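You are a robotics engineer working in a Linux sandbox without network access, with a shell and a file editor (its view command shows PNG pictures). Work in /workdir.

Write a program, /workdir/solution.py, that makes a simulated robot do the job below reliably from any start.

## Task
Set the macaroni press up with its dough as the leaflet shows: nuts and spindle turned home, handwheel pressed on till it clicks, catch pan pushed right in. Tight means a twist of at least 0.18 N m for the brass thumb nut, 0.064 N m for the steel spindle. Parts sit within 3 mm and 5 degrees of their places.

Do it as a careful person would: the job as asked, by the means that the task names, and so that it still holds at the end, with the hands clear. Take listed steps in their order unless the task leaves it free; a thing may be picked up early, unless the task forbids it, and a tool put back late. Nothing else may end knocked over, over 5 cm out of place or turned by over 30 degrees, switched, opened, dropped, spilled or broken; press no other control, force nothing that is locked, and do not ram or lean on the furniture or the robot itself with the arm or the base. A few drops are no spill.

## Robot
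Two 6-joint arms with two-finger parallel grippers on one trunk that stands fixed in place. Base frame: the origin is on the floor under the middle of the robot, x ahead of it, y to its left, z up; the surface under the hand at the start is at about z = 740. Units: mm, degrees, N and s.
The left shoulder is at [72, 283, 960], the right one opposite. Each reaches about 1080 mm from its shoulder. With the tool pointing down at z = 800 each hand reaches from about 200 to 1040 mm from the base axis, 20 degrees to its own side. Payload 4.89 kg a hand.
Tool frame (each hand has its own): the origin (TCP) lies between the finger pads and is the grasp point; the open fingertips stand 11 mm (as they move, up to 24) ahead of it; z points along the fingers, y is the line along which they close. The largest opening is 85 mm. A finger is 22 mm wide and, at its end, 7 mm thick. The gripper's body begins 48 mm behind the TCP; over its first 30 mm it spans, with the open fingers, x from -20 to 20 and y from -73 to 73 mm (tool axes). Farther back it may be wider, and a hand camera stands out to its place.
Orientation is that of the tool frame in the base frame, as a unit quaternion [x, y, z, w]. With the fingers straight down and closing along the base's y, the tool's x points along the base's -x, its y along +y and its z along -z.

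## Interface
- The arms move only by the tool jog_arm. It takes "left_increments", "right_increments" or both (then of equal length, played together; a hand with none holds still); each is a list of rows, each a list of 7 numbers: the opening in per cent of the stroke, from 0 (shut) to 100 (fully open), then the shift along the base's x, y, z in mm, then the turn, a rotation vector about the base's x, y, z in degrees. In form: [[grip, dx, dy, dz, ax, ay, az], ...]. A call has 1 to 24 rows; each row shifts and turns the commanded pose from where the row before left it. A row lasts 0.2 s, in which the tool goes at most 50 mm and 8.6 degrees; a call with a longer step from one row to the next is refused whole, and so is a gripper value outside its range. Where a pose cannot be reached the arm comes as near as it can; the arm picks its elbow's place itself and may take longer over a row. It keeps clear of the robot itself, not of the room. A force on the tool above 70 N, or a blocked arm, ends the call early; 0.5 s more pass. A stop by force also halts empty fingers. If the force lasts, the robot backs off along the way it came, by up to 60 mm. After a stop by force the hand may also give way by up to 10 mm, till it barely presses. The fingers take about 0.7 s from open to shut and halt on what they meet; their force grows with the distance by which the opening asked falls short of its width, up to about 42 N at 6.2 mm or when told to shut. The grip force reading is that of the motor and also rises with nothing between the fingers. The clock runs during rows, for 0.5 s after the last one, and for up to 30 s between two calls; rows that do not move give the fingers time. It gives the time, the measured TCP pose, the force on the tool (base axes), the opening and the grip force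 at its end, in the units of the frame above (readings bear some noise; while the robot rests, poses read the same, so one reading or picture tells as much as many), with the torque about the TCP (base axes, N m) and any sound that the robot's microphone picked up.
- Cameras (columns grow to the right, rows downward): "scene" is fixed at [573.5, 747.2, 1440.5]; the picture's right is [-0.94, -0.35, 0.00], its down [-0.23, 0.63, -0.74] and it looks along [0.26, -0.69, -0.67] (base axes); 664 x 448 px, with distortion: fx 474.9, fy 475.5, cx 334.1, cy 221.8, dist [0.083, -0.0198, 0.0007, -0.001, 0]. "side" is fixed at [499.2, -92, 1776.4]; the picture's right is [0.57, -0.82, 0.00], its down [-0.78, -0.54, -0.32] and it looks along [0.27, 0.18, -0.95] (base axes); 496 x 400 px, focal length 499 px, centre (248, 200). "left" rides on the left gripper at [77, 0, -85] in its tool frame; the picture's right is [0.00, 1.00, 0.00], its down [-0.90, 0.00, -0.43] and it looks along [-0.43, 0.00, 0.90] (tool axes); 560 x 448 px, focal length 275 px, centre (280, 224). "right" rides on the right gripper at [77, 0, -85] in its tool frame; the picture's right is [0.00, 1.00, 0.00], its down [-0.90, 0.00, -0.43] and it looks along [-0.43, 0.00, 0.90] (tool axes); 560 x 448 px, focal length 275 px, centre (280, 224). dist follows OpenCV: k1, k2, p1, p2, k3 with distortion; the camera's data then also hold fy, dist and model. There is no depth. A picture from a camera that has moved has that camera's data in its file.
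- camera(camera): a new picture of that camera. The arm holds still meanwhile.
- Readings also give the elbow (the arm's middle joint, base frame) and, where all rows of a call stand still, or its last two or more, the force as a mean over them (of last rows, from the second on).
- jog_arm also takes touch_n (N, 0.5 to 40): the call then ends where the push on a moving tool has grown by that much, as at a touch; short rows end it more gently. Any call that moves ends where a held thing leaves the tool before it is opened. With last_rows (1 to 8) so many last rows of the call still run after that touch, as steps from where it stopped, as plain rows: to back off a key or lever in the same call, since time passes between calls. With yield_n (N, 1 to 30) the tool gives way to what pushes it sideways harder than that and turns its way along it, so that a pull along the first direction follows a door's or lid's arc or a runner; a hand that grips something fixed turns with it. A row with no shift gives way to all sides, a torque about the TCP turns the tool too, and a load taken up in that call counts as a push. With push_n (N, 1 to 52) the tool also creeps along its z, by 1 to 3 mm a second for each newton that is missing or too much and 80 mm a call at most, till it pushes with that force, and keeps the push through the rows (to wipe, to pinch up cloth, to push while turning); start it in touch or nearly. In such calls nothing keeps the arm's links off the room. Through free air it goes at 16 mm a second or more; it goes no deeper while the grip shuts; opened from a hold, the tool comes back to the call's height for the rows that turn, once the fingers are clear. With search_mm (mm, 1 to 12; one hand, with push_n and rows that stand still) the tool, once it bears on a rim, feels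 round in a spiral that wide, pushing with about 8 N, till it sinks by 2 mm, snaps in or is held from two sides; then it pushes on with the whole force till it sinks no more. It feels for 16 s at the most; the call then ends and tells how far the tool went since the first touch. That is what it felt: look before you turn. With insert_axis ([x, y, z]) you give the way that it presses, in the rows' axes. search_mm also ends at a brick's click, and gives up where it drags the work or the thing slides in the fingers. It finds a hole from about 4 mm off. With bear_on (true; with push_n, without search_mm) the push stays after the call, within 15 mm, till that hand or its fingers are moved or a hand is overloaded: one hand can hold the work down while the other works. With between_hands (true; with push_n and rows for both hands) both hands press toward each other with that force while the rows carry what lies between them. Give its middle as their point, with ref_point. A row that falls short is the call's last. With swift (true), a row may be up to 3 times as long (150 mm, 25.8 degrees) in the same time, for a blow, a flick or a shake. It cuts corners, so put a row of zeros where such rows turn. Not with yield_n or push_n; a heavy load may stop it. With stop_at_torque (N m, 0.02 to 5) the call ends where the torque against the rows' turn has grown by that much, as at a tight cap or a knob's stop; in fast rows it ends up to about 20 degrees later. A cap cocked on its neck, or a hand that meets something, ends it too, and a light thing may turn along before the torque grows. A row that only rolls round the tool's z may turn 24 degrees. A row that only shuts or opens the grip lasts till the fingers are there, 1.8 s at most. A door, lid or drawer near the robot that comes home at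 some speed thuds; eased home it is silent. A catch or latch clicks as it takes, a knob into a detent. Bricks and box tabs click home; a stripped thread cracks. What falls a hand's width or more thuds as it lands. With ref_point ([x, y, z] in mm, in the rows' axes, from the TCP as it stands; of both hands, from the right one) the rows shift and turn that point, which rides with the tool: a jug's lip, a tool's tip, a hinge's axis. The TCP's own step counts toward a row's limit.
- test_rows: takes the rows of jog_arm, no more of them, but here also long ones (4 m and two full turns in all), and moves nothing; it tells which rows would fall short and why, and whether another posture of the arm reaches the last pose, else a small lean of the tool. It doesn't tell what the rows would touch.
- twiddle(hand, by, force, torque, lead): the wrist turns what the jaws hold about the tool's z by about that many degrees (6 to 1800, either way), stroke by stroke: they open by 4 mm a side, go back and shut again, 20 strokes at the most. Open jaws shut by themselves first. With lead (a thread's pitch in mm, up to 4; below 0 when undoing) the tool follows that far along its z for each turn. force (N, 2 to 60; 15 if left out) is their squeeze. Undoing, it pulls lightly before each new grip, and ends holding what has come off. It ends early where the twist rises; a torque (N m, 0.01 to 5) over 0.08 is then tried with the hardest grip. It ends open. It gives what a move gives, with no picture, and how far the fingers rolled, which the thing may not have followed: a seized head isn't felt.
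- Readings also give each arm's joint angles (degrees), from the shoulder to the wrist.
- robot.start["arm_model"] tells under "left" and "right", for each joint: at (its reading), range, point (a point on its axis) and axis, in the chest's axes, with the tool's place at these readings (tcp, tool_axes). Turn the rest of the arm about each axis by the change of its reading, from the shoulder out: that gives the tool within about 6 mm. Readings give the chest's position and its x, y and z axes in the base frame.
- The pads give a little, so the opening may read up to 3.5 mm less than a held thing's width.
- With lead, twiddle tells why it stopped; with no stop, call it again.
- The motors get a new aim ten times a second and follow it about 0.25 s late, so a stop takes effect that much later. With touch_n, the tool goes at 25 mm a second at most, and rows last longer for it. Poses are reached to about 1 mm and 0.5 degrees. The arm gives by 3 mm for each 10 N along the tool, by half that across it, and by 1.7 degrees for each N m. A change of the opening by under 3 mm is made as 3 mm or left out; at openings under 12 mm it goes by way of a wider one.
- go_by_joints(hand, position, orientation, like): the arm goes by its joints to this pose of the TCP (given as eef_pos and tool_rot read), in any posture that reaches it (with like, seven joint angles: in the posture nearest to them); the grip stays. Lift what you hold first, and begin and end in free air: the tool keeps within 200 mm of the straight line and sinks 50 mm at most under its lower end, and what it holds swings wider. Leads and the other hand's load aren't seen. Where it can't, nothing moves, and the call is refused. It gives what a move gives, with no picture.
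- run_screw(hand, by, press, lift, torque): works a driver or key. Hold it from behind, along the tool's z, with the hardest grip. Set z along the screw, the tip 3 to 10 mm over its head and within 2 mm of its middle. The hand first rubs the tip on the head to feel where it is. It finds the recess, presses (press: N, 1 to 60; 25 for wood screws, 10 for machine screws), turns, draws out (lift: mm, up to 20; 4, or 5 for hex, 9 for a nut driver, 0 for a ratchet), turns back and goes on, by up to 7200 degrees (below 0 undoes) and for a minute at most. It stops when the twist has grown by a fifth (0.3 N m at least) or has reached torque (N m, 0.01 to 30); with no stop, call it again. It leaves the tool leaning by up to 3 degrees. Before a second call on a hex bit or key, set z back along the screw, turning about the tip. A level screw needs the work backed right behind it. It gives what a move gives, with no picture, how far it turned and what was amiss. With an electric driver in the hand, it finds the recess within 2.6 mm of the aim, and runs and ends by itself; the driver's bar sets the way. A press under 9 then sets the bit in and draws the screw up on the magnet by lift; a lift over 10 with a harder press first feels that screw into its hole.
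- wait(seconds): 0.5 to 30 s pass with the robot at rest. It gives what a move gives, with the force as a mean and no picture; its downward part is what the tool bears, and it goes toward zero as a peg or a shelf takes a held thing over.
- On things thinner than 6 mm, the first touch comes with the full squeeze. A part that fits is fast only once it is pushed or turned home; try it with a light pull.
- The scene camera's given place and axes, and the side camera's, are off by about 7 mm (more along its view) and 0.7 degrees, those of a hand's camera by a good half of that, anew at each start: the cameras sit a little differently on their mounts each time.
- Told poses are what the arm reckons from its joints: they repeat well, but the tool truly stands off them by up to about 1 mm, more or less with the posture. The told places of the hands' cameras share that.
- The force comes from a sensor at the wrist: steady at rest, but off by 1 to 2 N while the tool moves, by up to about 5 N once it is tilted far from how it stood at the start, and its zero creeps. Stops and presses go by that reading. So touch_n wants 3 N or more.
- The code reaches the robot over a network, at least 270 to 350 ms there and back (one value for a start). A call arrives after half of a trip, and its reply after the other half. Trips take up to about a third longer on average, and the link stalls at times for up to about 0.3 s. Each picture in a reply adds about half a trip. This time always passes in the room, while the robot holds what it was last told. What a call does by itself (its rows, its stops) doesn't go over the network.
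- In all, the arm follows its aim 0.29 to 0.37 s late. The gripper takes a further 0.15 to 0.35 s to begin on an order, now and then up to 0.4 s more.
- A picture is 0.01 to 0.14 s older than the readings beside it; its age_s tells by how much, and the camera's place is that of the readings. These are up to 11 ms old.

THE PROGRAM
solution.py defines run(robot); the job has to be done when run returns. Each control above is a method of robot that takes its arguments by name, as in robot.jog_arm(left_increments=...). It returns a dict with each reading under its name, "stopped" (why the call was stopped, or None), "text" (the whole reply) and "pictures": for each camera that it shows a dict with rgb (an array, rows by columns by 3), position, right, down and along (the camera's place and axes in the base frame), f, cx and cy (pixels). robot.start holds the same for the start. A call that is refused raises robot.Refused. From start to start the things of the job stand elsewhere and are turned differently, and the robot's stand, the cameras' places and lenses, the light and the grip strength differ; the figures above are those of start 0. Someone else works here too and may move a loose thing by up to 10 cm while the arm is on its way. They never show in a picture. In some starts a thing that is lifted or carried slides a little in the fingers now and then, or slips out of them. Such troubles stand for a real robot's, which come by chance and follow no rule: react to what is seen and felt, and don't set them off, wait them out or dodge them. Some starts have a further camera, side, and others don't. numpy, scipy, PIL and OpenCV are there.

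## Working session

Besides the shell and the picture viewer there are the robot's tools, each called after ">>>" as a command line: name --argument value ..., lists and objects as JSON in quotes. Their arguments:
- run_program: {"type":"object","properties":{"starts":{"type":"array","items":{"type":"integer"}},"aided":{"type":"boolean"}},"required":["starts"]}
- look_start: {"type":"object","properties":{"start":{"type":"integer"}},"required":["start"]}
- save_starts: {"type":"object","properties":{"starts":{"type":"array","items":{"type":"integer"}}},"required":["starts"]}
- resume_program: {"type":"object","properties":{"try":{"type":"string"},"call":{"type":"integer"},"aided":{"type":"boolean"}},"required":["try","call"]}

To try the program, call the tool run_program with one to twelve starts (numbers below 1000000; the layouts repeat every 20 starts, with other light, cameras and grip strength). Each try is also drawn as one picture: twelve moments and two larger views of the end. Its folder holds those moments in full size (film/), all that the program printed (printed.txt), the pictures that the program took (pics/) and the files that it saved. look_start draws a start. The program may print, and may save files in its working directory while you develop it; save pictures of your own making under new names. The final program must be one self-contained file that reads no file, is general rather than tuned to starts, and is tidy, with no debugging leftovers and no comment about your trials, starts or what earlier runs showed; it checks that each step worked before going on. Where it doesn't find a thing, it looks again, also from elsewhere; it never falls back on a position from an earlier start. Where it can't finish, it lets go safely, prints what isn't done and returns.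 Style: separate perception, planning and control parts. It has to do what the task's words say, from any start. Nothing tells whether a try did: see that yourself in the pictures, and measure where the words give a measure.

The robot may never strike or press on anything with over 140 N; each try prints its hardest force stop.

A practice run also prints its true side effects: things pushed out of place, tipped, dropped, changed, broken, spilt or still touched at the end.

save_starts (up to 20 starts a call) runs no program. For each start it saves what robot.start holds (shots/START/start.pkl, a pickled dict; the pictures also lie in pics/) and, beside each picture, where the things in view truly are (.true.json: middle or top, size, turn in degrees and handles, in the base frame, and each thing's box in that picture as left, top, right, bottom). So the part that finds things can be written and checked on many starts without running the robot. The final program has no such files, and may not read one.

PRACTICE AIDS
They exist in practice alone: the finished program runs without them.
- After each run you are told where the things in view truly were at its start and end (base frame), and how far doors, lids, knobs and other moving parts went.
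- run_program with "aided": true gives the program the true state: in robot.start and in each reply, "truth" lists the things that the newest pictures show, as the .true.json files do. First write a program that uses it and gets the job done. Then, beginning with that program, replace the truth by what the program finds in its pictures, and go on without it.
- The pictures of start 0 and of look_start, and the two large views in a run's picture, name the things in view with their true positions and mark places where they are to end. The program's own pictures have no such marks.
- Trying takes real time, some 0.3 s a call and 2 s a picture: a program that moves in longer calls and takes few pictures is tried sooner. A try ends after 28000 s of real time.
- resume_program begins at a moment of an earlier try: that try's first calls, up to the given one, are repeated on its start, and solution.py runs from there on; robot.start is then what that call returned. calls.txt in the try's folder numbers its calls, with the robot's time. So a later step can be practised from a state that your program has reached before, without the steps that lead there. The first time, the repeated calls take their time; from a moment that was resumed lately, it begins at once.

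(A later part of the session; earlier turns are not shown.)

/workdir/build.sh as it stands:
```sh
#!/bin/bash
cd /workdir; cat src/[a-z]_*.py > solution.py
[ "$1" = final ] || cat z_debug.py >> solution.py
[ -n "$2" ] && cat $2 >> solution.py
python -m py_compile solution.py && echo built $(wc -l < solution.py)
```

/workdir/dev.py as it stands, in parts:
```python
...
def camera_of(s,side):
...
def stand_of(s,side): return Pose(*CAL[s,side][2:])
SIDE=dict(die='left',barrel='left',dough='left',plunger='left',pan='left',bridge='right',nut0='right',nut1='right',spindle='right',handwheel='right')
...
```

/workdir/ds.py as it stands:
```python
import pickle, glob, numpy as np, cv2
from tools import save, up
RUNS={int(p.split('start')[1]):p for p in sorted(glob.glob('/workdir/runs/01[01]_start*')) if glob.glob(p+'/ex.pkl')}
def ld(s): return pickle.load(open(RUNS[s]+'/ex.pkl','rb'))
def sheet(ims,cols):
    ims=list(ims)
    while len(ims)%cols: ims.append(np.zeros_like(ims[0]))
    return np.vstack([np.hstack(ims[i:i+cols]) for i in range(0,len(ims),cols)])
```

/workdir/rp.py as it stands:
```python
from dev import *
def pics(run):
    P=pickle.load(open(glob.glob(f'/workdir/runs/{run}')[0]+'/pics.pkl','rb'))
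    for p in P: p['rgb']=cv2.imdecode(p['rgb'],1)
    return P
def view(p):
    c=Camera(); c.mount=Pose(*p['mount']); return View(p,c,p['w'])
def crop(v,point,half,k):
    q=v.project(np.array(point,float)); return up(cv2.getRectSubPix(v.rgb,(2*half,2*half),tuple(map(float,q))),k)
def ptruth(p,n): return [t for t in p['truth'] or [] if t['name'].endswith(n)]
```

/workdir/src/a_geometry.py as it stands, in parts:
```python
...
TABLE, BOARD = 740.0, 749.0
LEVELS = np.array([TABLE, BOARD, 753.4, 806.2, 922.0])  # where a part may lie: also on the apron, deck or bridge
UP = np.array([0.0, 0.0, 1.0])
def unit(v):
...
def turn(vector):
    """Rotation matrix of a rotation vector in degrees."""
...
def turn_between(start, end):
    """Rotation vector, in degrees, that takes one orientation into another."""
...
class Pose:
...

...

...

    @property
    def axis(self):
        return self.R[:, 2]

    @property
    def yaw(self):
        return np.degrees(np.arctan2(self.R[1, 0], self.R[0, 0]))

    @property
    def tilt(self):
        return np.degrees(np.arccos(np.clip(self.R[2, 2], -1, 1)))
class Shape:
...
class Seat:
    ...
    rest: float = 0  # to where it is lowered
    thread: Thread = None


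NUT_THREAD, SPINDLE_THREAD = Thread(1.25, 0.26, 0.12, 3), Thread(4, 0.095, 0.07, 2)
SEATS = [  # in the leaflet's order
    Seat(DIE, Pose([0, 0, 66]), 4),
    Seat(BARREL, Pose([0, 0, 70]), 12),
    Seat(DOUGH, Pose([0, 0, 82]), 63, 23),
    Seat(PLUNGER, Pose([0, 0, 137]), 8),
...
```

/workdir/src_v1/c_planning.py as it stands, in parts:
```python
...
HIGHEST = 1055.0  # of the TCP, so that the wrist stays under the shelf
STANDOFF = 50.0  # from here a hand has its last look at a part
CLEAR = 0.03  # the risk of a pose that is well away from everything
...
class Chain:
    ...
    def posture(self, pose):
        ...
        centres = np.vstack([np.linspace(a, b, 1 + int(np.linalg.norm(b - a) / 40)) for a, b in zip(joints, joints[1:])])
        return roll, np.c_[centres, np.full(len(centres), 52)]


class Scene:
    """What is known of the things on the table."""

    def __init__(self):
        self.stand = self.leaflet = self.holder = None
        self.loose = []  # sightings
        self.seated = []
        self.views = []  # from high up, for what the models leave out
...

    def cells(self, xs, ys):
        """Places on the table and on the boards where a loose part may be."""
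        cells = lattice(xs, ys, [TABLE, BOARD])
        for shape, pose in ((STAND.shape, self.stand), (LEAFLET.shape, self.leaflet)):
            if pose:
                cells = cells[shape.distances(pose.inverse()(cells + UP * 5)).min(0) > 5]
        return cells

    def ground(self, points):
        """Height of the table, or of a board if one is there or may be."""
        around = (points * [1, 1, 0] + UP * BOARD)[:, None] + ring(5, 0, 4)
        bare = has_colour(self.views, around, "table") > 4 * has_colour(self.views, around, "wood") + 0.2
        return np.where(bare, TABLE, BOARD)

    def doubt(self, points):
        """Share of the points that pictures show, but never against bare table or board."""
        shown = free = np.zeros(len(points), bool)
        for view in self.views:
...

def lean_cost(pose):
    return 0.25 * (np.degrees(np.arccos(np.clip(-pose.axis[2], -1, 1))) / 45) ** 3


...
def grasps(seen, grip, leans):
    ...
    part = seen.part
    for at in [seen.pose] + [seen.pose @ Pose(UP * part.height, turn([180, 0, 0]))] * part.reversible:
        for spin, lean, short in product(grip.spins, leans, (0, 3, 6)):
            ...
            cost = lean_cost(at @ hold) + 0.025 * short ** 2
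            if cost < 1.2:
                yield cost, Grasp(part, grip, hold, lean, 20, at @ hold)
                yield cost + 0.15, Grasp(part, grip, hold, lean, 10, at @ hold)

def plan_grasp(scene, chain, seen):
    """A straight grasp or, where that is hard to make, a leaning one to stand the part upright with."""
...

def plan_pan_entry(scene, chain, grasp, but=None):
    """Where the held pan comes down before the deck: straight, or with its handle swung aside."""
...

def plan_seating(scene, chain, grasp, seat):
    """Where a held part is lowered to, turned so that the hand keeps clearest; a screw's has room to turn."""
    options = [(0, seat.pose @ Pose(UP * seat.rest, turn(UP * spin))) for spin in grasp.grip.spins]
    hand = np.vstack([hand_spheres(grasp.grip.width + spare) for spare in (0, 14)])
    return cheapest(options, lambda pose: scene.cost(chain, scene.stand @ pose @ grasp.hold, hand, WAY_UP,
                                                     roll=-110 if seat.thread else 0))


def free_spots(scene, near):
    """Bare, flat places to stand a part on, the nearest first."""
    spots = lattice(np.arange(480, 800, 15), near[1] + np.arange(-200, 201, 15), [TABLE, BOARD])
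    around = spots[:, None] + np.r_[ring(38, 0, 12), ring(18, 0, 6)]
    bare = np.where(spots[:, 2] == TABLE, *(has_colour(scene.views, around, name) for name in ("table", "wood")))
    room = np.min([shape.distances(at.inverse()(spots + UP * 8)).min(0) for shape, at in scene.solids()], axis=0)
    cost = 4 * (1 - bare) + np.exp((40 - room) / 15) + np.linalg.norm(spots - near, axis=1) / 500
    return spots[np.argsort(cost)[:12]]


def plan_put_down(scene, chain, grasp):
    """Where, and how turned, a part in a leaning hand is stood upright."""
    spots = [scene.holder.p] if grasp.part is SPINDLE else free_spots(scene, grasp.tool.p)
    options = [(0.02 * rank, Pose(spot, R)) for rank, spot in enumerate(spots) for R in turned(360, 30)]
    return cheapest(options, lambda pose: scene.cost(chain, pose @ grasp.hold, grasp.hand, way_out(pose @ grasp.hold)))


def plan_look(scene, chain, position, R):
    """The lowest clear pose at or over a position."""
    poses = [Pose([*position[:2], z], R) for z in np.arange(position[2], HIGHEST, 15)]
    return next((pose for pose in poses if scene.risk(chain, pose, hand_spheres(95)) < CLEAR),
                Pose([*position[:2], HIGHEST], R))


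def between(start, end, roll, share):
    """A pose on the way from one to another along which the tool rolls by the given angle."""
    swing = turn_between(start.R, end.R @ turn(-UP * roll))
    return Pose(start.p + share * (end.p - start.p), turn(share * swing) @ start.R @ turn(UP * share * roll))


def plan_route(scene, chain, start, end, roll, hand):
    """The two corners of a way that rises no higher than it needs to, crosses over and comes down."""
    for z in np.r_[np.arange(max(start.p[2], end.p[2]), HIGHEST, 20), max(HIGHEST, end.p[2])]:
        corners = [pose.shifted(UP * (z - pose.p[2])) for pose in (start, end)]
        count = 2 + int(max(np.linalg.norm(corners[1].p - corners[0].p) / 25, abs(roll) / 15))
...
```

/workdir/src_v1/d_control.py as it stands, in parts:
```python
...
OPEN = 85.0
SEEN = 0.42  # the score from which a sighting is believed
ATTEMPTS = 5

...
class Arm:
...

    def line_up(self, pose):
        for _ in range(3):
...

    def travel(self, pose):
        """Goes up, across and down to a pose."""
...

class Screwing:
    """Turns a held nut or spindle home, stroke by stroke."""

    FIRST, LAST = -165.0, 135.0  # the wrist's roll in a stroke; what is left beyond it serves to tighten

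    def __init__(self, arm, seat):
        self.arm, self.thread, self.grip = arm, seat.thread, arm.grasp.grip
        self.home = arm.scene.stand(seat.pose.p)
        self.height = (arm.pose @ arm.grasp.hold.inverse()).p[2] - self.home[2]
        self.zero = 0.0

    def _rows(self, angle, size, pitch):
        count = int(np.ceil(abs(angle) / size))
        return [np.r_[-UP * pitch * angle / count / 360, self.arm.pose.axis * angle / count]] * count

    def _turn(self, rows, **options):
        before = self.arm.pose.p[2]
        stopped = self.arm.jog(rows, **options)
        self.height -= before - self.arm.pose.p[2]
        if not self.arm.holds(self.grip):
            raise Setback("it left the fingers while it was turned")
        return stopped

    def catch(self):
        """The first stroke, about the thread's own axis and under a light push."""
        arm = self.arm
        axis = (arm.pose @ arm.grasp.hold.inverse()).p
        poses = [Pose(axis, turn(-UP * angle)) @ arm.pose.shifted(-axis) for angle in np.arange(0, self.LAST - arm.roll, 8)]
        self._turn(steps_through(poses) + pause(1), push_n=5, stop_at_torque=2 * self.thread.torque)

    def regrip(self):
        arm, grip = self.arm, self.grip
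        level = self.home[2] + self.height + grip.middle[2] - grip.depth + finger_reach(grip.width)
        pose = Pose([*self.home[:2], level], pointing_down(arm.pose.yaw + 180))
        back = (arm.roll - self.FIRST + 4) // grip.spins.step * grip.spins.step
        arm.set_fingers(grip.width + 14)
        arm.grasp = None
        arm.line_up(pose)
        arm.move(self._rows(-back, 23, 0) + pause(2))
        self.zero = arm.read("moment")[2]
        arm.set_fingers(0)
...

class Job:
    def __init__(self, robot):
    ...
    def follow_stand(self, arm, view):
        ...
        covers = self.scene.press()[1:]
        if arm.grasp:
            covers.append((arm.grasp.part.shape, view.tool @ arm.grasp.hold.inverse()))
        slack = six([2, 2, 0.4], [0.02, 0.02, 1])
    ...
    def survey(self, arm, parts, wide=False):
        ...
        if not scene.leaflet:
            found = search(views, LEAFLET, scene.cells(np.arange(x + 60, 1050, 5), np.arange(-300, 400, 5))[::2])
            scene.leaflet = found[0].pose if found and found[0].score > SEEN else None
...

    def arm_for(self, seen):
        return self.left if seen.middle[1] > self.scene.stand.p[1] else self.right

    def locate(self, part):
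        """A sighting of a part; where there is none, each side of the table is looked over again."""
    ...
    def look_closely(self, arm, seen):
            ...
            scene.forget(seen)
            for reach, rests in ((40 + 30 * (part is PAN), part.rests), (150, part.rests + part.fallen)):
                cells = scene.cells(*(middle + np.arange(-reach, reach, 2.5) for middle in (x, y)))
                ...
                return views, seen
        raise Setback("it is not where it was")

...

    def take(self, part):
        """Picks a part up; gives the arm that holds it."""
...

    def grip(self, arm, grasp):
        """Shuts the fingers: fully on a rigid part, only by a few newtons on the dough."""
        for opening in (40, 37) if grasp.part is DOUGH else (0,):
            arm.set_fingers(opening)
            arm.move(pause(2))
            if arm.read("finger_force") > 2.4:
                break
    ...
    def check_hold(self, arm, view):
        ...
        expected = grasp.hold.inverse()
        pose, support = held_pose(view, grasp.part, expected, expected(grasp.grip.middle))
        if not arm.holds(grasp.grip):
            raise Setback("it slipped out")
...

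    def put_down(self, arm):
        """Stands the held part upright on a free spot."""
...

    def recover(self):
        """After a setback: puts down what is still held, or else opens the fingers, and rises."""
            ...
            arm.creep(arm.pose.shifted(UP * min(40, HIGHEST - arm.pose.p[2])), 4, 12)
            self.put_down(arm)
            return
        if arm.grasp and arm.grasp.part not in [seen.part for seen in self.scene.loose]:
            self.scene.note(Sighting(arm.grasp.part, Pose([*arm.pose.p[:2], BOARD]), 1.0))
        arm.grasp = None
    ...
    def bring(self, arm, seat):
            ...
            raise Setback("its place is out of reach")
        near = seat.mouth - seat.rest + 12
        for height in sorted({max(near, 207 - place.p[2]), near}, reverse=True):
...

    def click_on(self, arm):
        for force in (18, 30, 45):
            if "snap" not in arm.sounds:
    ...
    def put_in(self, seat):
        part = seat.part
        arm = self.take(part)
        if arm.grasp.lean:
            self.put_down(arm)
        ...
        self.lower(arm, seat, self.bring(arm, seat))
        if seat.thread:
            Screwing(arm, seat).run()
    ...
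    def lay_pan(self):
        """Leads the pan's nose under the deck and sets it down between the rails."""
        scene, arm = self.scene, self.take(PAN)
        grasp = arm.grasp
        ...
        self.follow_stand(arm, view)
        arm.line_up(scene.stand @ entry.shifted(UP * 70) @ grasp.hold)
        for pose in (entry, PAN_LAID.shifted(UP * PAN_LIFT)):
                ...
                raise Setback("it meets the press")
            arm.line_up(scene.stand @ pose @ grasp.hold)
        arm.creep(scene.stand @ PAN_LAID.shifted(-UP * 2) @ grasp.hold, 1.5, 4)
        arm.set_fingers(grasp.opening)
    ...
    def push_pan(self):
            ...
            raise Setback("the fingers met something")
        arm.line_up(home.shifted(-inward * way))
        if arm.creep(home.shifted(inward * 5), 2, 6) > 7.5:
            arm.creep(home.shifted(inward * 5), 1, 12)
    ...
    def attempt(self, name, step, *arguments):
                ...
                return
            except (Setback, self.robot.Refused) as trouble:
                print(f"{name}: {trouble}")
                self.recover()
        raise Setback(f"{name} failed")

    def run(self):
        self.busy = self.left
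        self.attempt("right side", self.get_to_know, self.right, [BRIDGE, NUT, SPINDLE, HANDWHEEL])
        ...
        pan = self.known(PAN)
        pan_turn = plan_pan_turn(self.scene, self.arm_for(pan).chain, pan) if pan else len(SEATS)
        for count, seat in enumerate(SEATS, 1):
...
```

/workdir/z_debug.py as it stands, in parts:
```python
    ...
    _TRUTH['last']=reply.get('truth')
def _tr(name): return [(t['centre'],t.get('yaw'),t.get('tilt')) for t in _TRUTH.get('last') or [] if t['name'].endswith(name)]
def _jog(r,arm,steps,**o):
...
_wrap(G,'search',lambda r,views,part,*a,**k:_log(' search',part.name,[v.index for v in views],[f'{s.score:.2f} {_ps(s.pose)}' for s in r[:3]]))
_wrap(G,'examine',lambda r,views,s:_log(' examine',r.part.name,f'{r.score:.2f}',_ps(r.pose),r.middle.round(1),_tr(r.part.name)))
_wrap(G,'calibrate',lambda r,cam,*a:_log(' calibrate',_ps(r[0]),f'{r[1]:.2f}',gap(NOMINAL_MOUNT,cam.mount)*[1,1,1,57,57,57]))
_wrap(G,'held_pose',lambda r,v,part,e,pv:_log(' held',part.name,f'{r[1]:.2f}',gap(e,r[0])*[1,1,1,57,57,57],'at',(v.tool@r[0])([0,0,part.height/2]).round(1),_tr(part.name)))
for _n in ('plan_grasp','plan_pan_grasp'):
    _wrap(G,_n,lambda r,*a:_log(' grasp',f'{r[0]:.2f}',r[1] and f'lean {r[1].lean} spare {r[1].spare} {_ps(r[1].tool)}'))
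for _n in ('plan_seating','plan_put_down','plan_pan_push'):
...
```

```bash
cd /workdir && python - <<'E'
def sub(f,a,b,n=1):
    s=open(f).read(); assert s.count(a)>=1,(f,a); open(f,'w').write(s.replace(a,b,n))
def between(f,a,b,new):
    s=open(f).read(); i=s.index(a); j=s.index(b,i) if b else len(s); open(f,'w').write(s[:i]+new+s[j:])
C='src/c_planning.py'
sub(C,'''        return roll, np.c_[centres, np.full(len(centres), 52)]
''','''        return roll, np.c_[centres, np.full(len(centres), 52)]

    def reaches(self, position):
        return self.posture(Pose(position, pointing_down())) is not None

    def within_reach(self, pose):
        """A pose, drawn toward the shoulder as far as the arm needs."""
        inward = unit((self.points[0] - pose.p) * [1, 1, 0])
        return next(filter(self.posture, (pose.shifted(inward * by) for by in range(0, 400, 8))), pose)
''')
between(C,'    def cells(self, xs, ys):','    def doubt(','''    def cells(self, xs, ys):
        """Places where a loose part may be: on the table, on the boards or on a flat top of the press."""
        cells = lattice(xs, ys, LEVELS)
        solids = self.press() + [(LEAFLET.shape, self.leaflet)] * bool(self.leaflet)

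        def room(points):
            return np.min([shape.distances(at.inverse()(points)).min(0) for shape, at in solids], axis=0)

        return cells[(room(cells + UP * 6) > 4) & ((cells[:, 2] <= BOARD) | (room(cells - UP * 2) < 0))]

    def ground(self, points):
        """Height of the table, or of a board if one is there or may be."""
        near, far = ((points * [1, 1, 0] + UP * BOARD)[:, None] + ring(radius, 0, 6) for radius in (5, 22))
        table, wood = ([has_colour(self.views, around, name) for around in (near, far)] for name in ("table", "wood"))
        return np.where(table[0] - 3 * wood[0] + (table[1] - wood[1]) / 2 > 0.15, TABLE, BOARD)

''')
sub(C,'''def lean_cost(pose):
    return 0.25 * (np.degrees(np.arccos(np.clip(-pose.axis[2], -1, 1))) / 45) ** 3
''','''def lean_cost(pose):
    return 0.25 * ((180 - pose.tilt) / 45) ** 3
''')
sub(C,"    for at in [seen.pose] + [seen.pose @ Pose(UP * part.height, turn([180, 0, 0]))] * part.reversible:","    for at in [seen.pose] + [seen.pose @ Pose(UP * part.height, UPSIDE_DOWN)] * part.reversible:")
sub(C,"            if cost < 1.2:\n","            if cost < 1.5:\n")
between(C,'def plan_grasp(','def plan_pan_entry(','''def settings(grasp):
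    """Ways to set a held part down, with their costs: upright, or leaning so that it tips the right way."""
    hand, part = grasp.hand, grasp.part
    for tip in (0, 30, 50, 65, 75, 85) if abs(grasp.lean) > 60 and part is not SPINDLE else (0,):
        R = turn(grasp.hold.R[:, 1] * np.sign(grasp.lean) * tip)
        tool = Pose(-UP * part.shape.lowest(R), R) @ grasp.hold
        drop = max(0, 2 + (hand[:, 3] - tool(hand[:, :3])[:, 2]).max())
        yield lean_cost(tool) + tip / 80 + drop / 6, Pose(UP * (drop - part.shape.lowest(R)), R)


def plan_grasp(scene, chain, seen):
    """A straight grasp or, where that is hard to make, a leaning one to stand the part upright with."""
    part = seen.part
    options = list(grasps(seen, part.grip, [0]))
    if seen.pose.tilt > 12:
        leans = [lean * side for lean in (15, 30, 45, 60, 75, 90, 105, 120, 128, 135) for side in (-1, 1)]
        options += [(cost + 0.3 + min(cost for cost, _ in settings(grasp)), grasp)
                    for grip in [part.grip, *part.other_grips] for cost, grasp in grasps(seen, grip, leans) if grasp.fits]
    return cheapest(options, lambda grasp: scene.cost(chain, grasp.tool, grasp.hand, way_out(grasp.tool), seen))


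''')
sub(C,'''    @property
    def load(self):''','''    @property
    def fits(self):
        """Whether the pads bear on the part and nothing else of the hand meets it."""
        hand = hand_spheres(self.grip.width + 5)
        pads = self.hold(lattice([-6, 0, 6], [self.grip.width / 2 - 1.5], finger_reach(self.grip.width) - np.r_[3, 8, 15]))
        return (self.part.shape.distances(self.hold(hand[:, :3])) - hand[:, 3]).min() > 0 \\
            and self.part.shape.distances(pads).min() < 0.5

    @property
    def load(self):''')
between(C,'def plan_seating(','def between(','''def plan_seating(scene, chain, grasp, seat):
    """Where a held part is lowered to, turned so that the hand keeps clearest; a screw's has room to turn."""
    hand = np.vstack([hand_spheres(grasp.grip.width + spare) for spare in (0, 14)])

    def dear(place):
        tool = scene.stand @ place @ grasp.hold
        near, high = tool.shifted(UP * seat.hover), tool.shifted(UP * max(seat.hover, OVER_POSTS - place.p[2]))
        if not chain.posture(near):
            return np.inf
        way = np.vstack([np.linspace(tool.p, near.p, 3), np.linspace(near.p, chain.within_reach(high).p, 4)])
        return scene.cost(chain, tool, hand, way - tool.p, roll=-110 if seat.thread else 0)

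    return cheapest([(0, seat.pose @ Pose(UP * seat.rest, turn(UP * spin))) for spin in grasp.grip.spins], dear)


def free_spots(scene, chains, near):
    """Bare, flat places to stand a part on that the arms reach, the best first."""
    spots = lattice(np.arange(450, 800, 15), near[1] + np.arange(-450, 451, 15), [TABLE, BOARD])
    around = spots[:, None] + np.r_[ring(42, 0, 12), ring(20, 0, 6)]
    bare = np.where(spots[:, 2] == TABLE, *(has_colour(scene.views, around, name) for name in ("table", "wood")))
    room = np.min([shape.distances(at.inverse()(spots + UP * 8)).min(0) for shape, at in scene.solids()], axis=0)
    cost = 4 * (1 - bare) + np.exp((50 - room) / 20) + np.linalg.norm(spots - near, axis=1) / 500
    kept = []
    for index in np.argsort(cost):
        if all(np.linalg.norm(spots[index] - spot) > 35 for _, spot in kept) \\
                and all(chain.reaches(spots[index] + UP * 200) for chain in chains):
            kept.append((cost[index], spots[index]))
            if len(kept) == 6:
                break
    return kept


def plan_put_down(scene, chain, grasp, next_chain):
    """Where, and how turned, a held part is set down so that it can be taken anew."""
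    spots = [(0, scene.holder.p)] if grasp.part is SPINDLE else free_spots(scene, [next_chain], grasp.tool.p)
    options = [(spot_cost + cost, Pose(spot, R) @ setting)
               for spot_cost, spot in spots for cost, setting in settings(grasp) for R in turned(360, 30)]
    return cheapest(options, lambda pose: scene.cost(chain, pose @ grasp.hold, grasp.hand, way_out(pose @ grasp.hold)))


def plan_look(scene, chain, position, R):
    """The lowest clear pose at or over a position."""
    for z in np.r_[np.arange(position[2], HIGHEST, 15), HIGHEST]:
        pose = chain.within_reach(Pose([*position[:2], z], R))
        if scene.risk(chain, pose, hand_spheres(95)) < CLEAR:
            break
    return pose


''')
sub(C,"corners = [pose.shifted(UP * (z - pose.p[2])) for pose in (start, end)]","corners = [chain.within_reach(pose.shifted(UP * (z - pose.p[2]))) for pose in (start, end)]")
sub(C,"STANDOFF = 50.0","OVER_POSTS = 207.0  # in the stand's frame: at this height a part clears the studs\nSTANDOFF = 50.0")
A='src/a_geometry.py'
sub(A,'''    thread: Thread = None

''','''    thread: Thread = None

    @property
    def hover(self):
        """How far over its rest the part is lined up."""
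        return self.mouth - self.rest + 10

''')

D='src/d_control.py'
sub(D,'SEEN = 0.42  # the score from which a sighting is believed\n','')
between(D,'    def line_up(','    def travel(','')
between(D,'class Screwing:','class Job:','''class Screwing:
    """Turns a held nut or spindle home, stroke by stroke."""

    FIRST, LAST, UTMOST = -165.0, 135.0, 166.0  # the wrist's roll: a stroke's ends, and its limit in tightening

    def __init__(self, arm, seat):
        self.arm, self.thread, self.grip = arm, seat.thread, arm.grasp.grip
        self.home = arm.scene.stand(seat.pose.p)
        self.height = (arm.pose @ arm.grasp.hold.inverse()).p[2] - self.home[2]
        self.zero = 0.0

    @property
    def twist(self):
        return self.arm.read("moment")[2] - self.zero

    def _rows(self, angle, size, pitch):
        count = int(np.ceil(abs(angle) / size))
        return [np.r_[-UP * pitch * angle / count / 360, self.arm.pose.axis * angle / count]] * count if count else []

    def _turn(self, rows, **options):
        before = self.arm.roll
        stopped = self.arm.jog(rows, **options)
        self.height -= (self.arm.roll - before) / 360 * self.thread.pitch
        if not self.arm.holds(self.grip):
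            raise Setback("it left the fingers while it was turned")
        return stopped

    def catch(self):
        """The first stroke, about the thread's own axis and under a light push."""
        arm = self.arm
        axis = (arm.pose @ arm.grasp.hold.inverse()).p
        poses = [Pose(axis, turn(-UP * angle)) @ arm.pose.shifted(-axis) for angle in np.arange(0, self.LAST - arm.roll, 8)]
        self._turn(steps_through(poses) + pause(1), push_n=5, stop_at_torque=2 * self.thread.torque)

    def regrip(self):
        arm, grip = self.arm, self.grip
        level = self.home[2] + max(self.height, 0) + grip.level
        pose = Pose([*self.home[:2], level], pointing_down(arm.pose.yaw + 180))
        back = (arm.roll - self.FIRST + 4) // grip.spins.step * grip.spins.step
        arm.set_fingers(grip.width + 14)
        arm.grasp = None
        arm.move(steps_through([arm.pose, pose]) + self._rows(-back, 23, 0) + pause(2))
        self.zero = arm.read("moment")[2]
        arm.set_fingers(0)

    def stroke(self):
        """Turns on, briskly while home is still far; tells whether the twist has risen."""
        pitch, angle = self.thread.pitch, self.LAST - self.arm.roll
        brisk = np.clip((self.height - 1.2) / pitch * 360, 0, angle)
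        return self._turn(self._rows(brisk, 20, pitch) + self._rows(angle - brisk, 6, pitch), stop_at_torque=self.thread.snug)

    def tighten(self):
        """Turns on in small steps until the twist that stays at rest is high enough."""
        for _ in range(16):
            if self.arm.roll > self.UTMOST:
                break
            self._turn(self._rows(self.thread.step, self.thread.step, self.thread.pitch) + pause(2))
            if self.twist >= self.thread.torque:
                return True
        return False

    def run(self):
        self.catch()
        for _ in range(int(self.height / self.thread.pitch * 1.2) + 6):
            self.regrip()
            if self.stroke() and self.tighten():
                if self.height > 3:
                    raise Setback("it is jammed short of home")
                return
        raise Setback("it does not get tight")


''')
between(D,'    def arm_for(self, seen):','    def locate(','''    def fitter(self, seat):
        """The arm that puts a part in: that of the part's side, unless only the other reaches the seat."""
        seen = self.known(seat.part)
        arms = sorted(self.arms, key=lambda arm: arm.outward * (self.scene.stand.p[1] - seen.middle[1]))
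        hover = self.scene.stand(seat.pose.p) + UP * (seat.rest + seat.hover + seat.part.grip.level + 6)
        return next((arm for arm in arms if arm.chain.reaches(hover)), arms[0])

    def fetcher(self, seen, fitter):
        """The fitter if it reaches a part well, else the arm whose shoulder is nearer."""
        if fitter.chain.reaches(np.r_[seen.middle[:2], 900]):
            return fitter
        return min(self.arms, key=lambda arm: np.linalg.norm(arm.chain.points[0] - seen.middle))

''')
between(D,'            for reach, rests in (','        raise Setback("it is not where it was")','''            for reach in (40 + 30 * (part is PAN), 150):
                found = recognise(views, part, scene.cells(*(middle + np.arange(-reach, reach, 2.5) for middle in (x, y))))
                if found:
                    break
            else:
                break
            near, seen = seen.middle, found
            scene.note(seen)
            if np.linalg.norm(seen.middle - near) < 30:
                return views, seen
''')
between(D,'    def take(self, part):','    def grip(self','''    def fetch(self, seat):
        """Gets a part into the hand that is to put it in, by way of the table if need be; gives that arm."""
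        for _ in range(4):
            seen = self.locate(seat.part)
            fitter = self.fitter(seat)
            arm = self.use(self.fetcher(seen, fitter))
            if self.take(arm, seen) and arm is fitter:
                return arm
            self.put_down(arm, fitter)
        raise Setback("it cannot be stood upright")

    def take(self, arm, seen):
        """Picks a part up; tells whether it is held fit for putting in."""
        scene, part = self.scene, seen.part
        views, seen = self.look_closely(arm, seen)
        if part is SPINDLE and seen.pose.tilt < 10:
            scene.holder = Pose(seen.pose.p)
        by_handle = part is PAN and seen.pose.tilt < 45
        cost, grasp = (plan_pan_grasp if by_handle else plan_grasp)(scene, arm.chain, seen)
        if cost > 12:
            raise Setback("there is no room to take it")
        arm.opening = grasp.opening
        arm.travel(grasp.tool.shifted(-grasp.tool.axis * STANDOFF))
        views.append(arm.look())
        if refine(views[-1:], part, seen.pose, six(1.5, 2), (4, 3, 2, 1.5)).score < 0.3:
            raise Setback("it was moved")
        grasp.tool = grasp.tool.shifted(refine(views, part, seen.pose, six([1, 1, 0.3], 0.1), (3, 2, 1.5)).middle - seen.middle)
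        if arm.creep(grasp.tool, 4) > 3.5:
            raise Setback("the fingers met something")
        grasp.hold = grasp.hold @ Pose(grasp.tool.inverse()(arm.pose.p) * [1, 0, 1])
        self.grip(arm, grasp)
        scene.forget(seen)
        arm.glide(arm.pose.shifted(UP * (45 if part is SPINDLE else 25)), 10)
        if not arm.holds(grasp.grip):
            raise Setback("it slipped out")
        return by_handle or not grasp.lean

''')
sub(D,'''            arm.set_fingers(opening)
            arm.move(pause(2))
''','''            arm.set_fingers(opening)
''')
sub(D,'''        pose, support = held_pose(view, grasp.part, expected, expected(grasp.grip.middle))
''','''        squeeze = (arm.read("gripper_width") + 2.2) / 48 if grasp.part is DOUGH else 1
        pose, support = held_pose(view, grasp.part, expected, expected(grasp.grip.middle), squeeze)
''')
between(D,'    def put_down(self, arm):','    def recover(','''    def put_down(self, arm, next_arm):
        """Sets the held part down on a free spot, as nearly upright as it can."""
        grasp, part = arm.grasp, arm.grasp.part
        cost, spot = plan_put_down(self.scene, arm.chain, grasp, next_arm.chain)
        if spot is None:
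            raise Setback("there is no room to put it down")
        above = UP * (45 if part is SPINDLE else 30)
        arm.travel(spot.shifted(above) @ grasp.hold)
        self.check_hold(arm, arm.look())
        arm.glide(spot.shifted(above * 0.8) @ grasp.hold, 10)
        arm.creep(spot.shifted(-UP * (1 if part is DOUGH else 3)) @ grasp.hold, touch=3)
        self.let_go(arm, grasp.grip.width + 6 if spot.tilt < 1 else OPEN)
        self.scene.note(Sighting(part, spot, 1.0))

''')
sub(D,"            self.put_down(arm)\n            return","            self.put_down(arm, arm)\n            return")
sub(D,'''        if arm.grasp and arm.grasp.part not in [seen.part for seen in self.scene.loose]:
''','''        if arm.grasp:
''')
between(D,'        near = seat.mouth - seat.rest + 12','    def click_on(','''        for height in sorted({max(seat.hover, OVER_POSTS - place.p[2]), seat.hover}, reverse=True):
            over = arm.chain.within_reach(scene.stand @ place.shifted(UP * height) @ grasp.hold)
            if np.linalg.norm((arm.pose.p - over.p)[:2]) < 60 and np.linalg.norm(turn_between(arm.pose.R, over.R)) < 20:
                arm.glide(over, 15)
            else:
                arm.travel(over)
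            view = arm.look()
            self.check_hold(arm, view)
            self.follow_stand(arm, view)
        arm.glide(scene.stand @ place.shifted(UP * (seat.hover - 2)) @ grasp.hold, 10)
        return scene.stand @ place @ grasp.hold

    def lower(self, arm, seat, tool):
        """Lowers the held part until it bears, feeling round if it stands on a rim; tells whether it went in."""
        beyond = 3 if seat.thread else 1
        allowed = max(2.2, (seat.mouth - seat.rest) / 3)
        if arm.creep(tool.shifted(-UP * beyond), touch=3 if seat.part is DOUGH else 5) - beyond > allowed \\
                and seat.part is not DOUGH:
            arm.jog(pause(3), push_n=10, search_mm=4, insert_axis=[0, 0, -1])
        if not arm.holds(arm.grasp.grip):
            raise Setback("it slipped out")
        return arm.pose.p[2] - tool.p[2] < allowed

''')
sub(D,"        for force in (18, 30, 45):","        for force in (18, 27, 36):")
between(D,'        arm = self.take(part)\n        if arm.grasp.lean','        if seat.thread:','''        arm = self.fetch(seat)
        width, arm.sounds = arm.grasp.grip.width, ""
        if not any(self.lower(arm, seat, self.bring(arm, seat)) for _ in range(3)):
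            raise Setback("it does not go in")
''')
sub(D,"scene, arm = self.scene, self.take(PAN)","scene, arm = self.scene, self.fetch(PAN_HOME)")
sub(D,"        arm.line_up(scene.stand @ entry.shifted(UP * 70) @ grasp.hold)","        arm.glide(scene.stand @ entry.shifted(UP * 70) @ grasp.hold, 10)")
sub(D,"            arm.line_up(scene.stand @ pose @ grasp.hold)\n","")
sub(D,"        arm.line_up(home.shifted(-inward * way))\n","")
sub(D,"plan_pan_turn(self.scene, self.arm_for(pan).chain, pan)","plan_pan_turn(self.scene, self.fitter(PAN_HOME).chain, pan)")
sub(D,'''            except (Setback, self.robot.Refused) as trouble:
                print(f"{name}: {trouble}")
                self.recover()
''','''            except (Setback, self.robot.Refused) as trouble:
                print(f"{name}: {trouble}")
                try:
                    self.recover()
                except (Setback, self.robot.Refused) as trouble:
                    print(f"{name}: {trouble}")
''')
Z='z_debug.py'
sub(Z,"lambda r,v,part,e,pv:_log(' held',part.name,f'{r[1]:.2f}',gap(e,r[0])*[1,1,1,57,57,57],'at',(v.tool@r[0])([0,0,part.height/2]).round(1),_tr(part.name))",
 "lambda r,v,part,e,pv,sq:_log(' held',part.name,f'{r[1]:.2f}',gap(e,r[0])*[1,1,1,57,57,57],'at',(v.tool@r[0])([0,0,part.height/2]).round(1),f't{(v.tool@r[0]).tilt:.0f}',_tr(part.name))")
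sub(Z,"_wrap(G,'examine',lambda r,views,s:_log(' examine',r.part.name,f'{r.score:.2f}',_ps(r.pose),r.middle.round(1),_tr(r.part.name)))",
 "_wrap(G,'examine',lambda r,views,s:_log(' examine',r.part.name,f'{r.score:.2f} ev{evidence(views,r):.0f}',_ps(r.pose),r.middle.round(1),_tr(r.part.name)))")
sub(Z,"f'lean {r[1].lean} spare","f'grip {r[1].grip.middle} lean {r[1].lean} spare")
sub(Z,"def _tr(name): return [(t['centre'],t.get('yaw'),t.get('tilt'))","def _tr(name): return [(*map(int,t['centre']),int(t.get('yaw')),int(t.get('tilt')))")
E
./build.sh; cat t20.py | head -40
```

```text
built 1668
from dev import *
import time,sys,lay
PO=pickle.load(open('poses2.pkl','rb'))
P=dict(die=DIE,barrel=BARREL,dough=DOUGH,plunger=PLUNGER,bridge=BRIDGE,nut0=NUT,nut1=NUT,spindle=SPINDLE,handwheel=HANDWHEEL,pan=PAN)
SEAT=dict(die=66,barrel=70,dough=82,plunger=137,bridge=168,nut0=182,nut1=182,spindle=166.5,handwheel=242)
def scene_of(s):
    d=ld(s); sc=Scene(); sc.stand=stand_of(s,'left')
    sc.views=[View(d[f'{side}:survey{i}'],camera_of(s,side),85) for side in ('left','right') for i in range(3)]
    sc.leaflet=search(sc.views[:3],LEAFLET,sc.cells(np.arange(700,1100,5),np.arange(-300,400,5))[::2])[0].pose
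    S={n:Sighting(P[n],Pose(*PO[s,n][:2]),1) for n in P}; sc.loose=list(S.values()); sc.holder=Pose(S['spindle'].pose.p)
    return d,sc,S,{side:Chain(d['start'],side) for side in ('left','right')}
def seat(sc,S,n):
    sc.loose.remove(S[n]) if False else None
    sc.loose=[x for x in sc.loose if x is not S[n]]
    sc.seated.append((P[n],Pose([dict(nut0=64,nut1=-64).get(n,0),0,SEAT[n]])))
def L(p): return np.degrees(np.arccos(-p.axis[2]))
if __name__=='__main__':
  for s in RUNS:
    d,sc,S,C=scene_of(s); line=f'{s%20:2d} '
    for n in list(P)[:-1]:
        t=time.time(); ch=C[SIDE[n]]
        c,g=plan_grasp(sc,ch,S[n]); txt=f'{c:.2f}'+(f'/{L(g.tool):.0f}' if L(g.tool)>3 else '')+('/s10' if g.spare<20 else '')
        sc.loose=[x for x in sc.loose if x is not S[n]]
        if g.lean:
            c,p=plan_put_down(sc,ch,g); txt+=f' [lean {g.lean} down {c:.2f} at {(p.p-S[n].pose.p).round()} z{p.p[2]}]'
        else:
            c,p=plan_seating(sc,ch,g,Pose([dict(nut0=64,nut1=-64).get(n,0),0,SEAT[n]])); txt+=f'>{c:.2f}'
        line+=f'{n[:3]} {txt}'+(f'({time.time()-t:.0f}s)' if time.time()-t>2 else '')+'| '; seat(sc,S,n)
    for side in C:
        t=time.time(); c,g=plan_pan_grasp(sc,C[side],S['pan'],Pose([0,0,14])); line+=f' PAN {side[0]} {c:.2f}'+(f' lean {g.lean} spin {g.hold.yaw:.0f} tipz {g.hold([0,0,finger_reach(16)])[2]:.1f}' if g else '')+f'({time.time()-t:.0f}s)'
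    print(line)
```

```bash
cd /workdir && python - <<'E'
def sub(f,a,b,n=1):
    s=open(f).read(); assert s.count(a)>=1,(f,a); open(f,'w').write(s.replace(a,b,n))
sub('src/d_control.py',"scene.cells(np.arange(x + 60, 1050, 5), np.arange(-300, 400, 5))[::2])","lattice(np.arange(x + 90, 1100, 5), np.arange(-300, 400, 5), [TABLE]))")
E
cat > t20.py <<'E'
from dev import *
import time,sys
from multiprocessing import Pool
PO=pickle.load(open('poses2.pkl','rb'))
P=dict(die=DIE,barrel=BARREL,dough=DOUGH,plunger=PLUNGER,bridge=BRIDGE,nut0=NUT,nut1=NUT,spindle=SPINDLE,handwheel=HANDWHEEL,pan=PAN)
def scene_of(s):
    d=ld(s); sc=Scene(); sc.stand=stand_of(s,'left')
    sc.views=[View(d[f'{side}:survey{i}'],camera_of(s,side),85) for side in ('left','right') for i in range(3)]
    sc.leaflet=search(sc.views[:3],LEAFLET,lattice(np.arange(700,1100,5),np.arange(-300,400,5),[TABLE]))[0].pose
    S={n:Sighting(P[n],Pose(*PO[s,n][:2]),1) for n in P}; sc.loose=list(S.values()); sc.holder=Pose(S['spindle'].pose.p)
    return d,sc,S,{side:Chain(d['start'],side) for side in ('left','right')}
def L(p): return 180-p.tilt
def tryout(sc,ch,seen,seat):
    t=time.time()
    c,g=plan_grasp(sc,ch,seen)
    if g is None: return 'NONE'
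    txt=f'{c:.2f}'+(f'/{L(g.tool):.0f}' if L(g.tool)>3 else '')+('/s10' if g.spare<20 else '')
    sc.forget(seen)
    if g.lean:
        c,p=plan_put_down(sc,ch,g,ch); txt+=f' [grip{g.grip.middle[2]} lean {g.lean} down {c:.2f} {np.linalg.norm(p.p-seen.pose.p):.0f}mm tilt{p.tilt:.0f} tool{L(p@g.hold):.0f} low{p.p[2]+seen.part.shape.lowest(p.R):.0f}]'
    else:
        c,p=plan_seating(sc,ch,g,seat); txt+=f'>{c:.2f}'
    return txt+(f'({time.time()-t:.0f}s)' if time.time()-t>2 else '')
def one(s):
    d,sc,S,C=scene_of(s); line=f'{s%20:2d} '
    for n,seat in zip(list(P)[:-1],SEATS):
        line+=f'{n[:3]} '+tryout(sc,C[SIDE[n]],S[n],seat)+'| '; sc.seated.append(seat)
    return line
def fallen(s):
    d,sc,S,C=scene_of(s); out=[]
    for n,tilt in (('die',180),('die',90),('barrel',90),('plunger',142),('plunger',90),('plunger',180),('nut0',180),('nut0',90),('spindle',84),('handwheel',180),('pan',180)):
        sc.loose=[S['bridge']]; R=turn(UP*s*50)@turn([0,tilt,0])@turn(UP*30*(n=='spindle')); part=P[n]
        seen=Sighting(part,Pose(np.r_[520,-380 if SIDE[n]=='right' else 100,TABLE-part.shape.lowest(R)],R),1); sc.note(seen)
        out.append(f'{n}{tilt} '+tryout(sc,C[SIDE[n]],seen,None))
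    return '\n'.join(out)
if __name__=='__main__':
    with Pool(2) as p:
        for r in p.map(one,list(RUNS)): print(r)
        for r in p.map(fallen,[0,1]): print(r)
E
time python t20.py
```

```text
 0 die 0.03>0.73| bar 0.00>0.05| dou 0.00>0.60| plu 0.02/19>0.04| bri 0.19>0.09| nut 0.25>0.05| nut 0.10>0.05| spi 0.00>0.00| han 0.31/8 [grip20.5 lean 15 down 0.53 155mm tilt0 tool15 low749]| 
 1 die 0.05>0.72| bar 0.00>0.04| dou 0.00>0.59| plu 0.00>0.03| bri 0.46/s10>0.07| nut 1.07/14 [grip11 lean 45 down 1.07 236mm tilt0 tool45 low740](5s)| nut 0.08>0.05| spi 0.00>0.00| han 0.01>0.00| 
 3 die 0.13/17>0.72(2s)| bar 0.00>0.05| dou 0.00>0.60| plu 0.00>0.04| bri 0.18>0.07| nut 0.09>0.05| nut 0.09>0.05| spi 0.00>0.00| han 0.01>0.00| 
 4 die 0.03>0.73| bar 0.00>0.06| dou 0.88/42 [grip27.5 lean 45 down 0.41 80mm tilt0 tool45 low740](4s)| plu 0.01>0.04| bri 0.08/13>0.08| nut 0.09>0.05| nut 0.09>0.05| spi 0.00>0.00| han 0.00>0.00| 
 5 die 0.04/18>0.72(2s)| bar 0.00>0.04| dou 0.86/43 [grip27.5 lean 45 down 0.40 67mm tilt0 tool45 low740](3s)| plu 0.00>0.03| bri 0.25>0.07| nut 0.09>0.05| nut 0.08>0.05| spi 0.00>0.00| han 0.00>0.00| 
 6 die 0.03>0.72| bar 0.01/17>0.04(2s)| dou 0.79/43 [grip48 lean 45 down 0.40 68mm tilt0 tool45 low740](3s)| plu 0.00>0.03| bri 0.24>0.07| nut 0.14>0.05| nut 0.09>0.05| spi 0.00>0.00| han 0.01>0.00| 
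 7 die 0.08/24>0.73(2s)| bar 0.00>0.05| dou 0.01/13>0.60(3s)| plu 0.00>0.04| bri 0.25>0.07| nut 0.10>0.05| nut 0.09>0.05| spi 0.00>0.00| han 0.00>0.00| 
 8 die 0.03>0.73| bar 0.00>0.05| dou 0.00>0.60| plu 0.02>0.04| bri 0.25>0.09| nut 0.15>0.05| nut 0.08>0.05| spi 0.00>0.00| han 0.01>0.00| 
 9 die 0.03>0.73| bar 0.01/14>0.05(2s)| dou 0.90/43 [grip27.5 lean 45 down 0.42 87mm tilt0 tool45 low740](4s)| plu 0.00>0.04| bri 0.23>0.08| nut 0.15>0.05| nut 0.08>0.05| spi 0.00>0.00| han 0.34/23 [grip20.5 lean 15 down 0.50 60mm tilt0 tool15 low749]| 
10 die 0.03>0.72| bar 0.00>0.04| dou 0.76/42 [grip48 lean -45 down 0.42 80mm tilt0 tool45 low740](3s)| plu 0.00>0.03| bri 0.12/7>0.07| nut 0.10>0.05| nut 0.08>0.05| spi 0.00>0.00| han 0.01>0.00| 
11 die 0.03>0.72| bar 0.00>0.04| dou 0.84/42 [grip27.5 lean 45 down 0.41 78mm tilt0 tool45 low740](4s)| plu 0.00>0.03| bri 0.19>0.07| nut 0.09>0.05| nut 0.42/20>0.03(2s)| spi 0.00>0.00| han 0.00>0.00| 
die180 2.06/45 [grip-1.5 lean -135 down 1.51 27mm tilt85 tool50 low740](4s)
die90 0.94/15 [grip8 lean 75 down 0.78 28mm tilt30 tool45 low740](2s)
barrel90 0.80/45 [grip37 lean -45 down 0.43 40mm tilt0 tool45 low740](2s)
plunger142 1.53/25 [grip9.5 lean 120 down 1.32 25mm tilt85 tool35 low740]
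plunger90 0.94/15 [grip9.5 lean 75 down 0.78 29mm tilt30 tool45 low740]
plunger180 1.96/45 [grip9.5 lean -135 down 1.51 40mm tilt85 tool50 low740]
nut0180 2.39/52 [grip-1.5 lean 128 down 1.78 10mm tilt85 tool43 low741](5s)
nut090 0.98/15 [grip11 lean 75 down 0.83 9mm tilt50 tool25 low740]
spindle84 1.23/39 [grip68 lean 45 down 0.25 315mm tilt0 tool45 low749]
handwheel180 1.96/45 [grip2 lean -135 down 1.48 10mm tilt85 tool50 low740](3s)
pan180 2.06/45 [grip1 lean 135 down 1.51 71mm tilt85 tool50 low740]
die180 2.09/45 [grip-1.5 lean 135 down 1.98 162mm tilt85 tool50 low749](5s)
die90 0.96/15 [grip8 lean 75 down 1.17 280mm tilt30 tool45 low740](2s)
barrel90 0.81/45 [grip60 lean 45 down 0.67 161mm tilt0 tool45 low749](2s)
plunger142 1.44/37 [grip9.5 lean 105 down 1.53 281mm tilt65 tool40 low740]
plunger90 0.96/15 [grip9.5 lean 75 down 1.18 280mm tilt30 tool45 low740]
plunger180 1.98/45 [grip9.5 lean 135 down 1.96 279mm tilt85 tool50 low740](2s)
nut0180 2.53/52 [grip-1.5 lean 128 down 1.93 91mm tilt85 tool43 low741](7s)
nut090 3.18/30/s10 [grip11 lean 90 down 1.07 93mm tilt50 tool40 low740](9s)
spindle84 4.67/9 [grip68 lean -75 down 1.16 180mm tilt0 tool75 low749](2s)
handwheel180 2.08/45 [grip2 lean 135 down 1.64 90mm tilt85 tool50 low740](4s)
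pan180 28.02/45/s10 [grip1 lean -135 down 2.26 167mm tilt85 tool50 low749]
real	1m19.074s
user	2m17.877s
sys	0m0.846s
```

```bash
cd /workdir && python - <<'E'
def sub(f,a,b,n=1):
    s=open(f).read(); assert s.count(a)>=1,(f,a); open(f,'w').write(s.replace(a,b,n))
sub('src/c_planning.py',"lean_cost(tool) + tip / 80 + drop / 6,","lean_cost(tool) + tip / 80 + 0.5 * (tip > 70) + drop / 6,")
E
./build.sh
```

```text
built 1668
```

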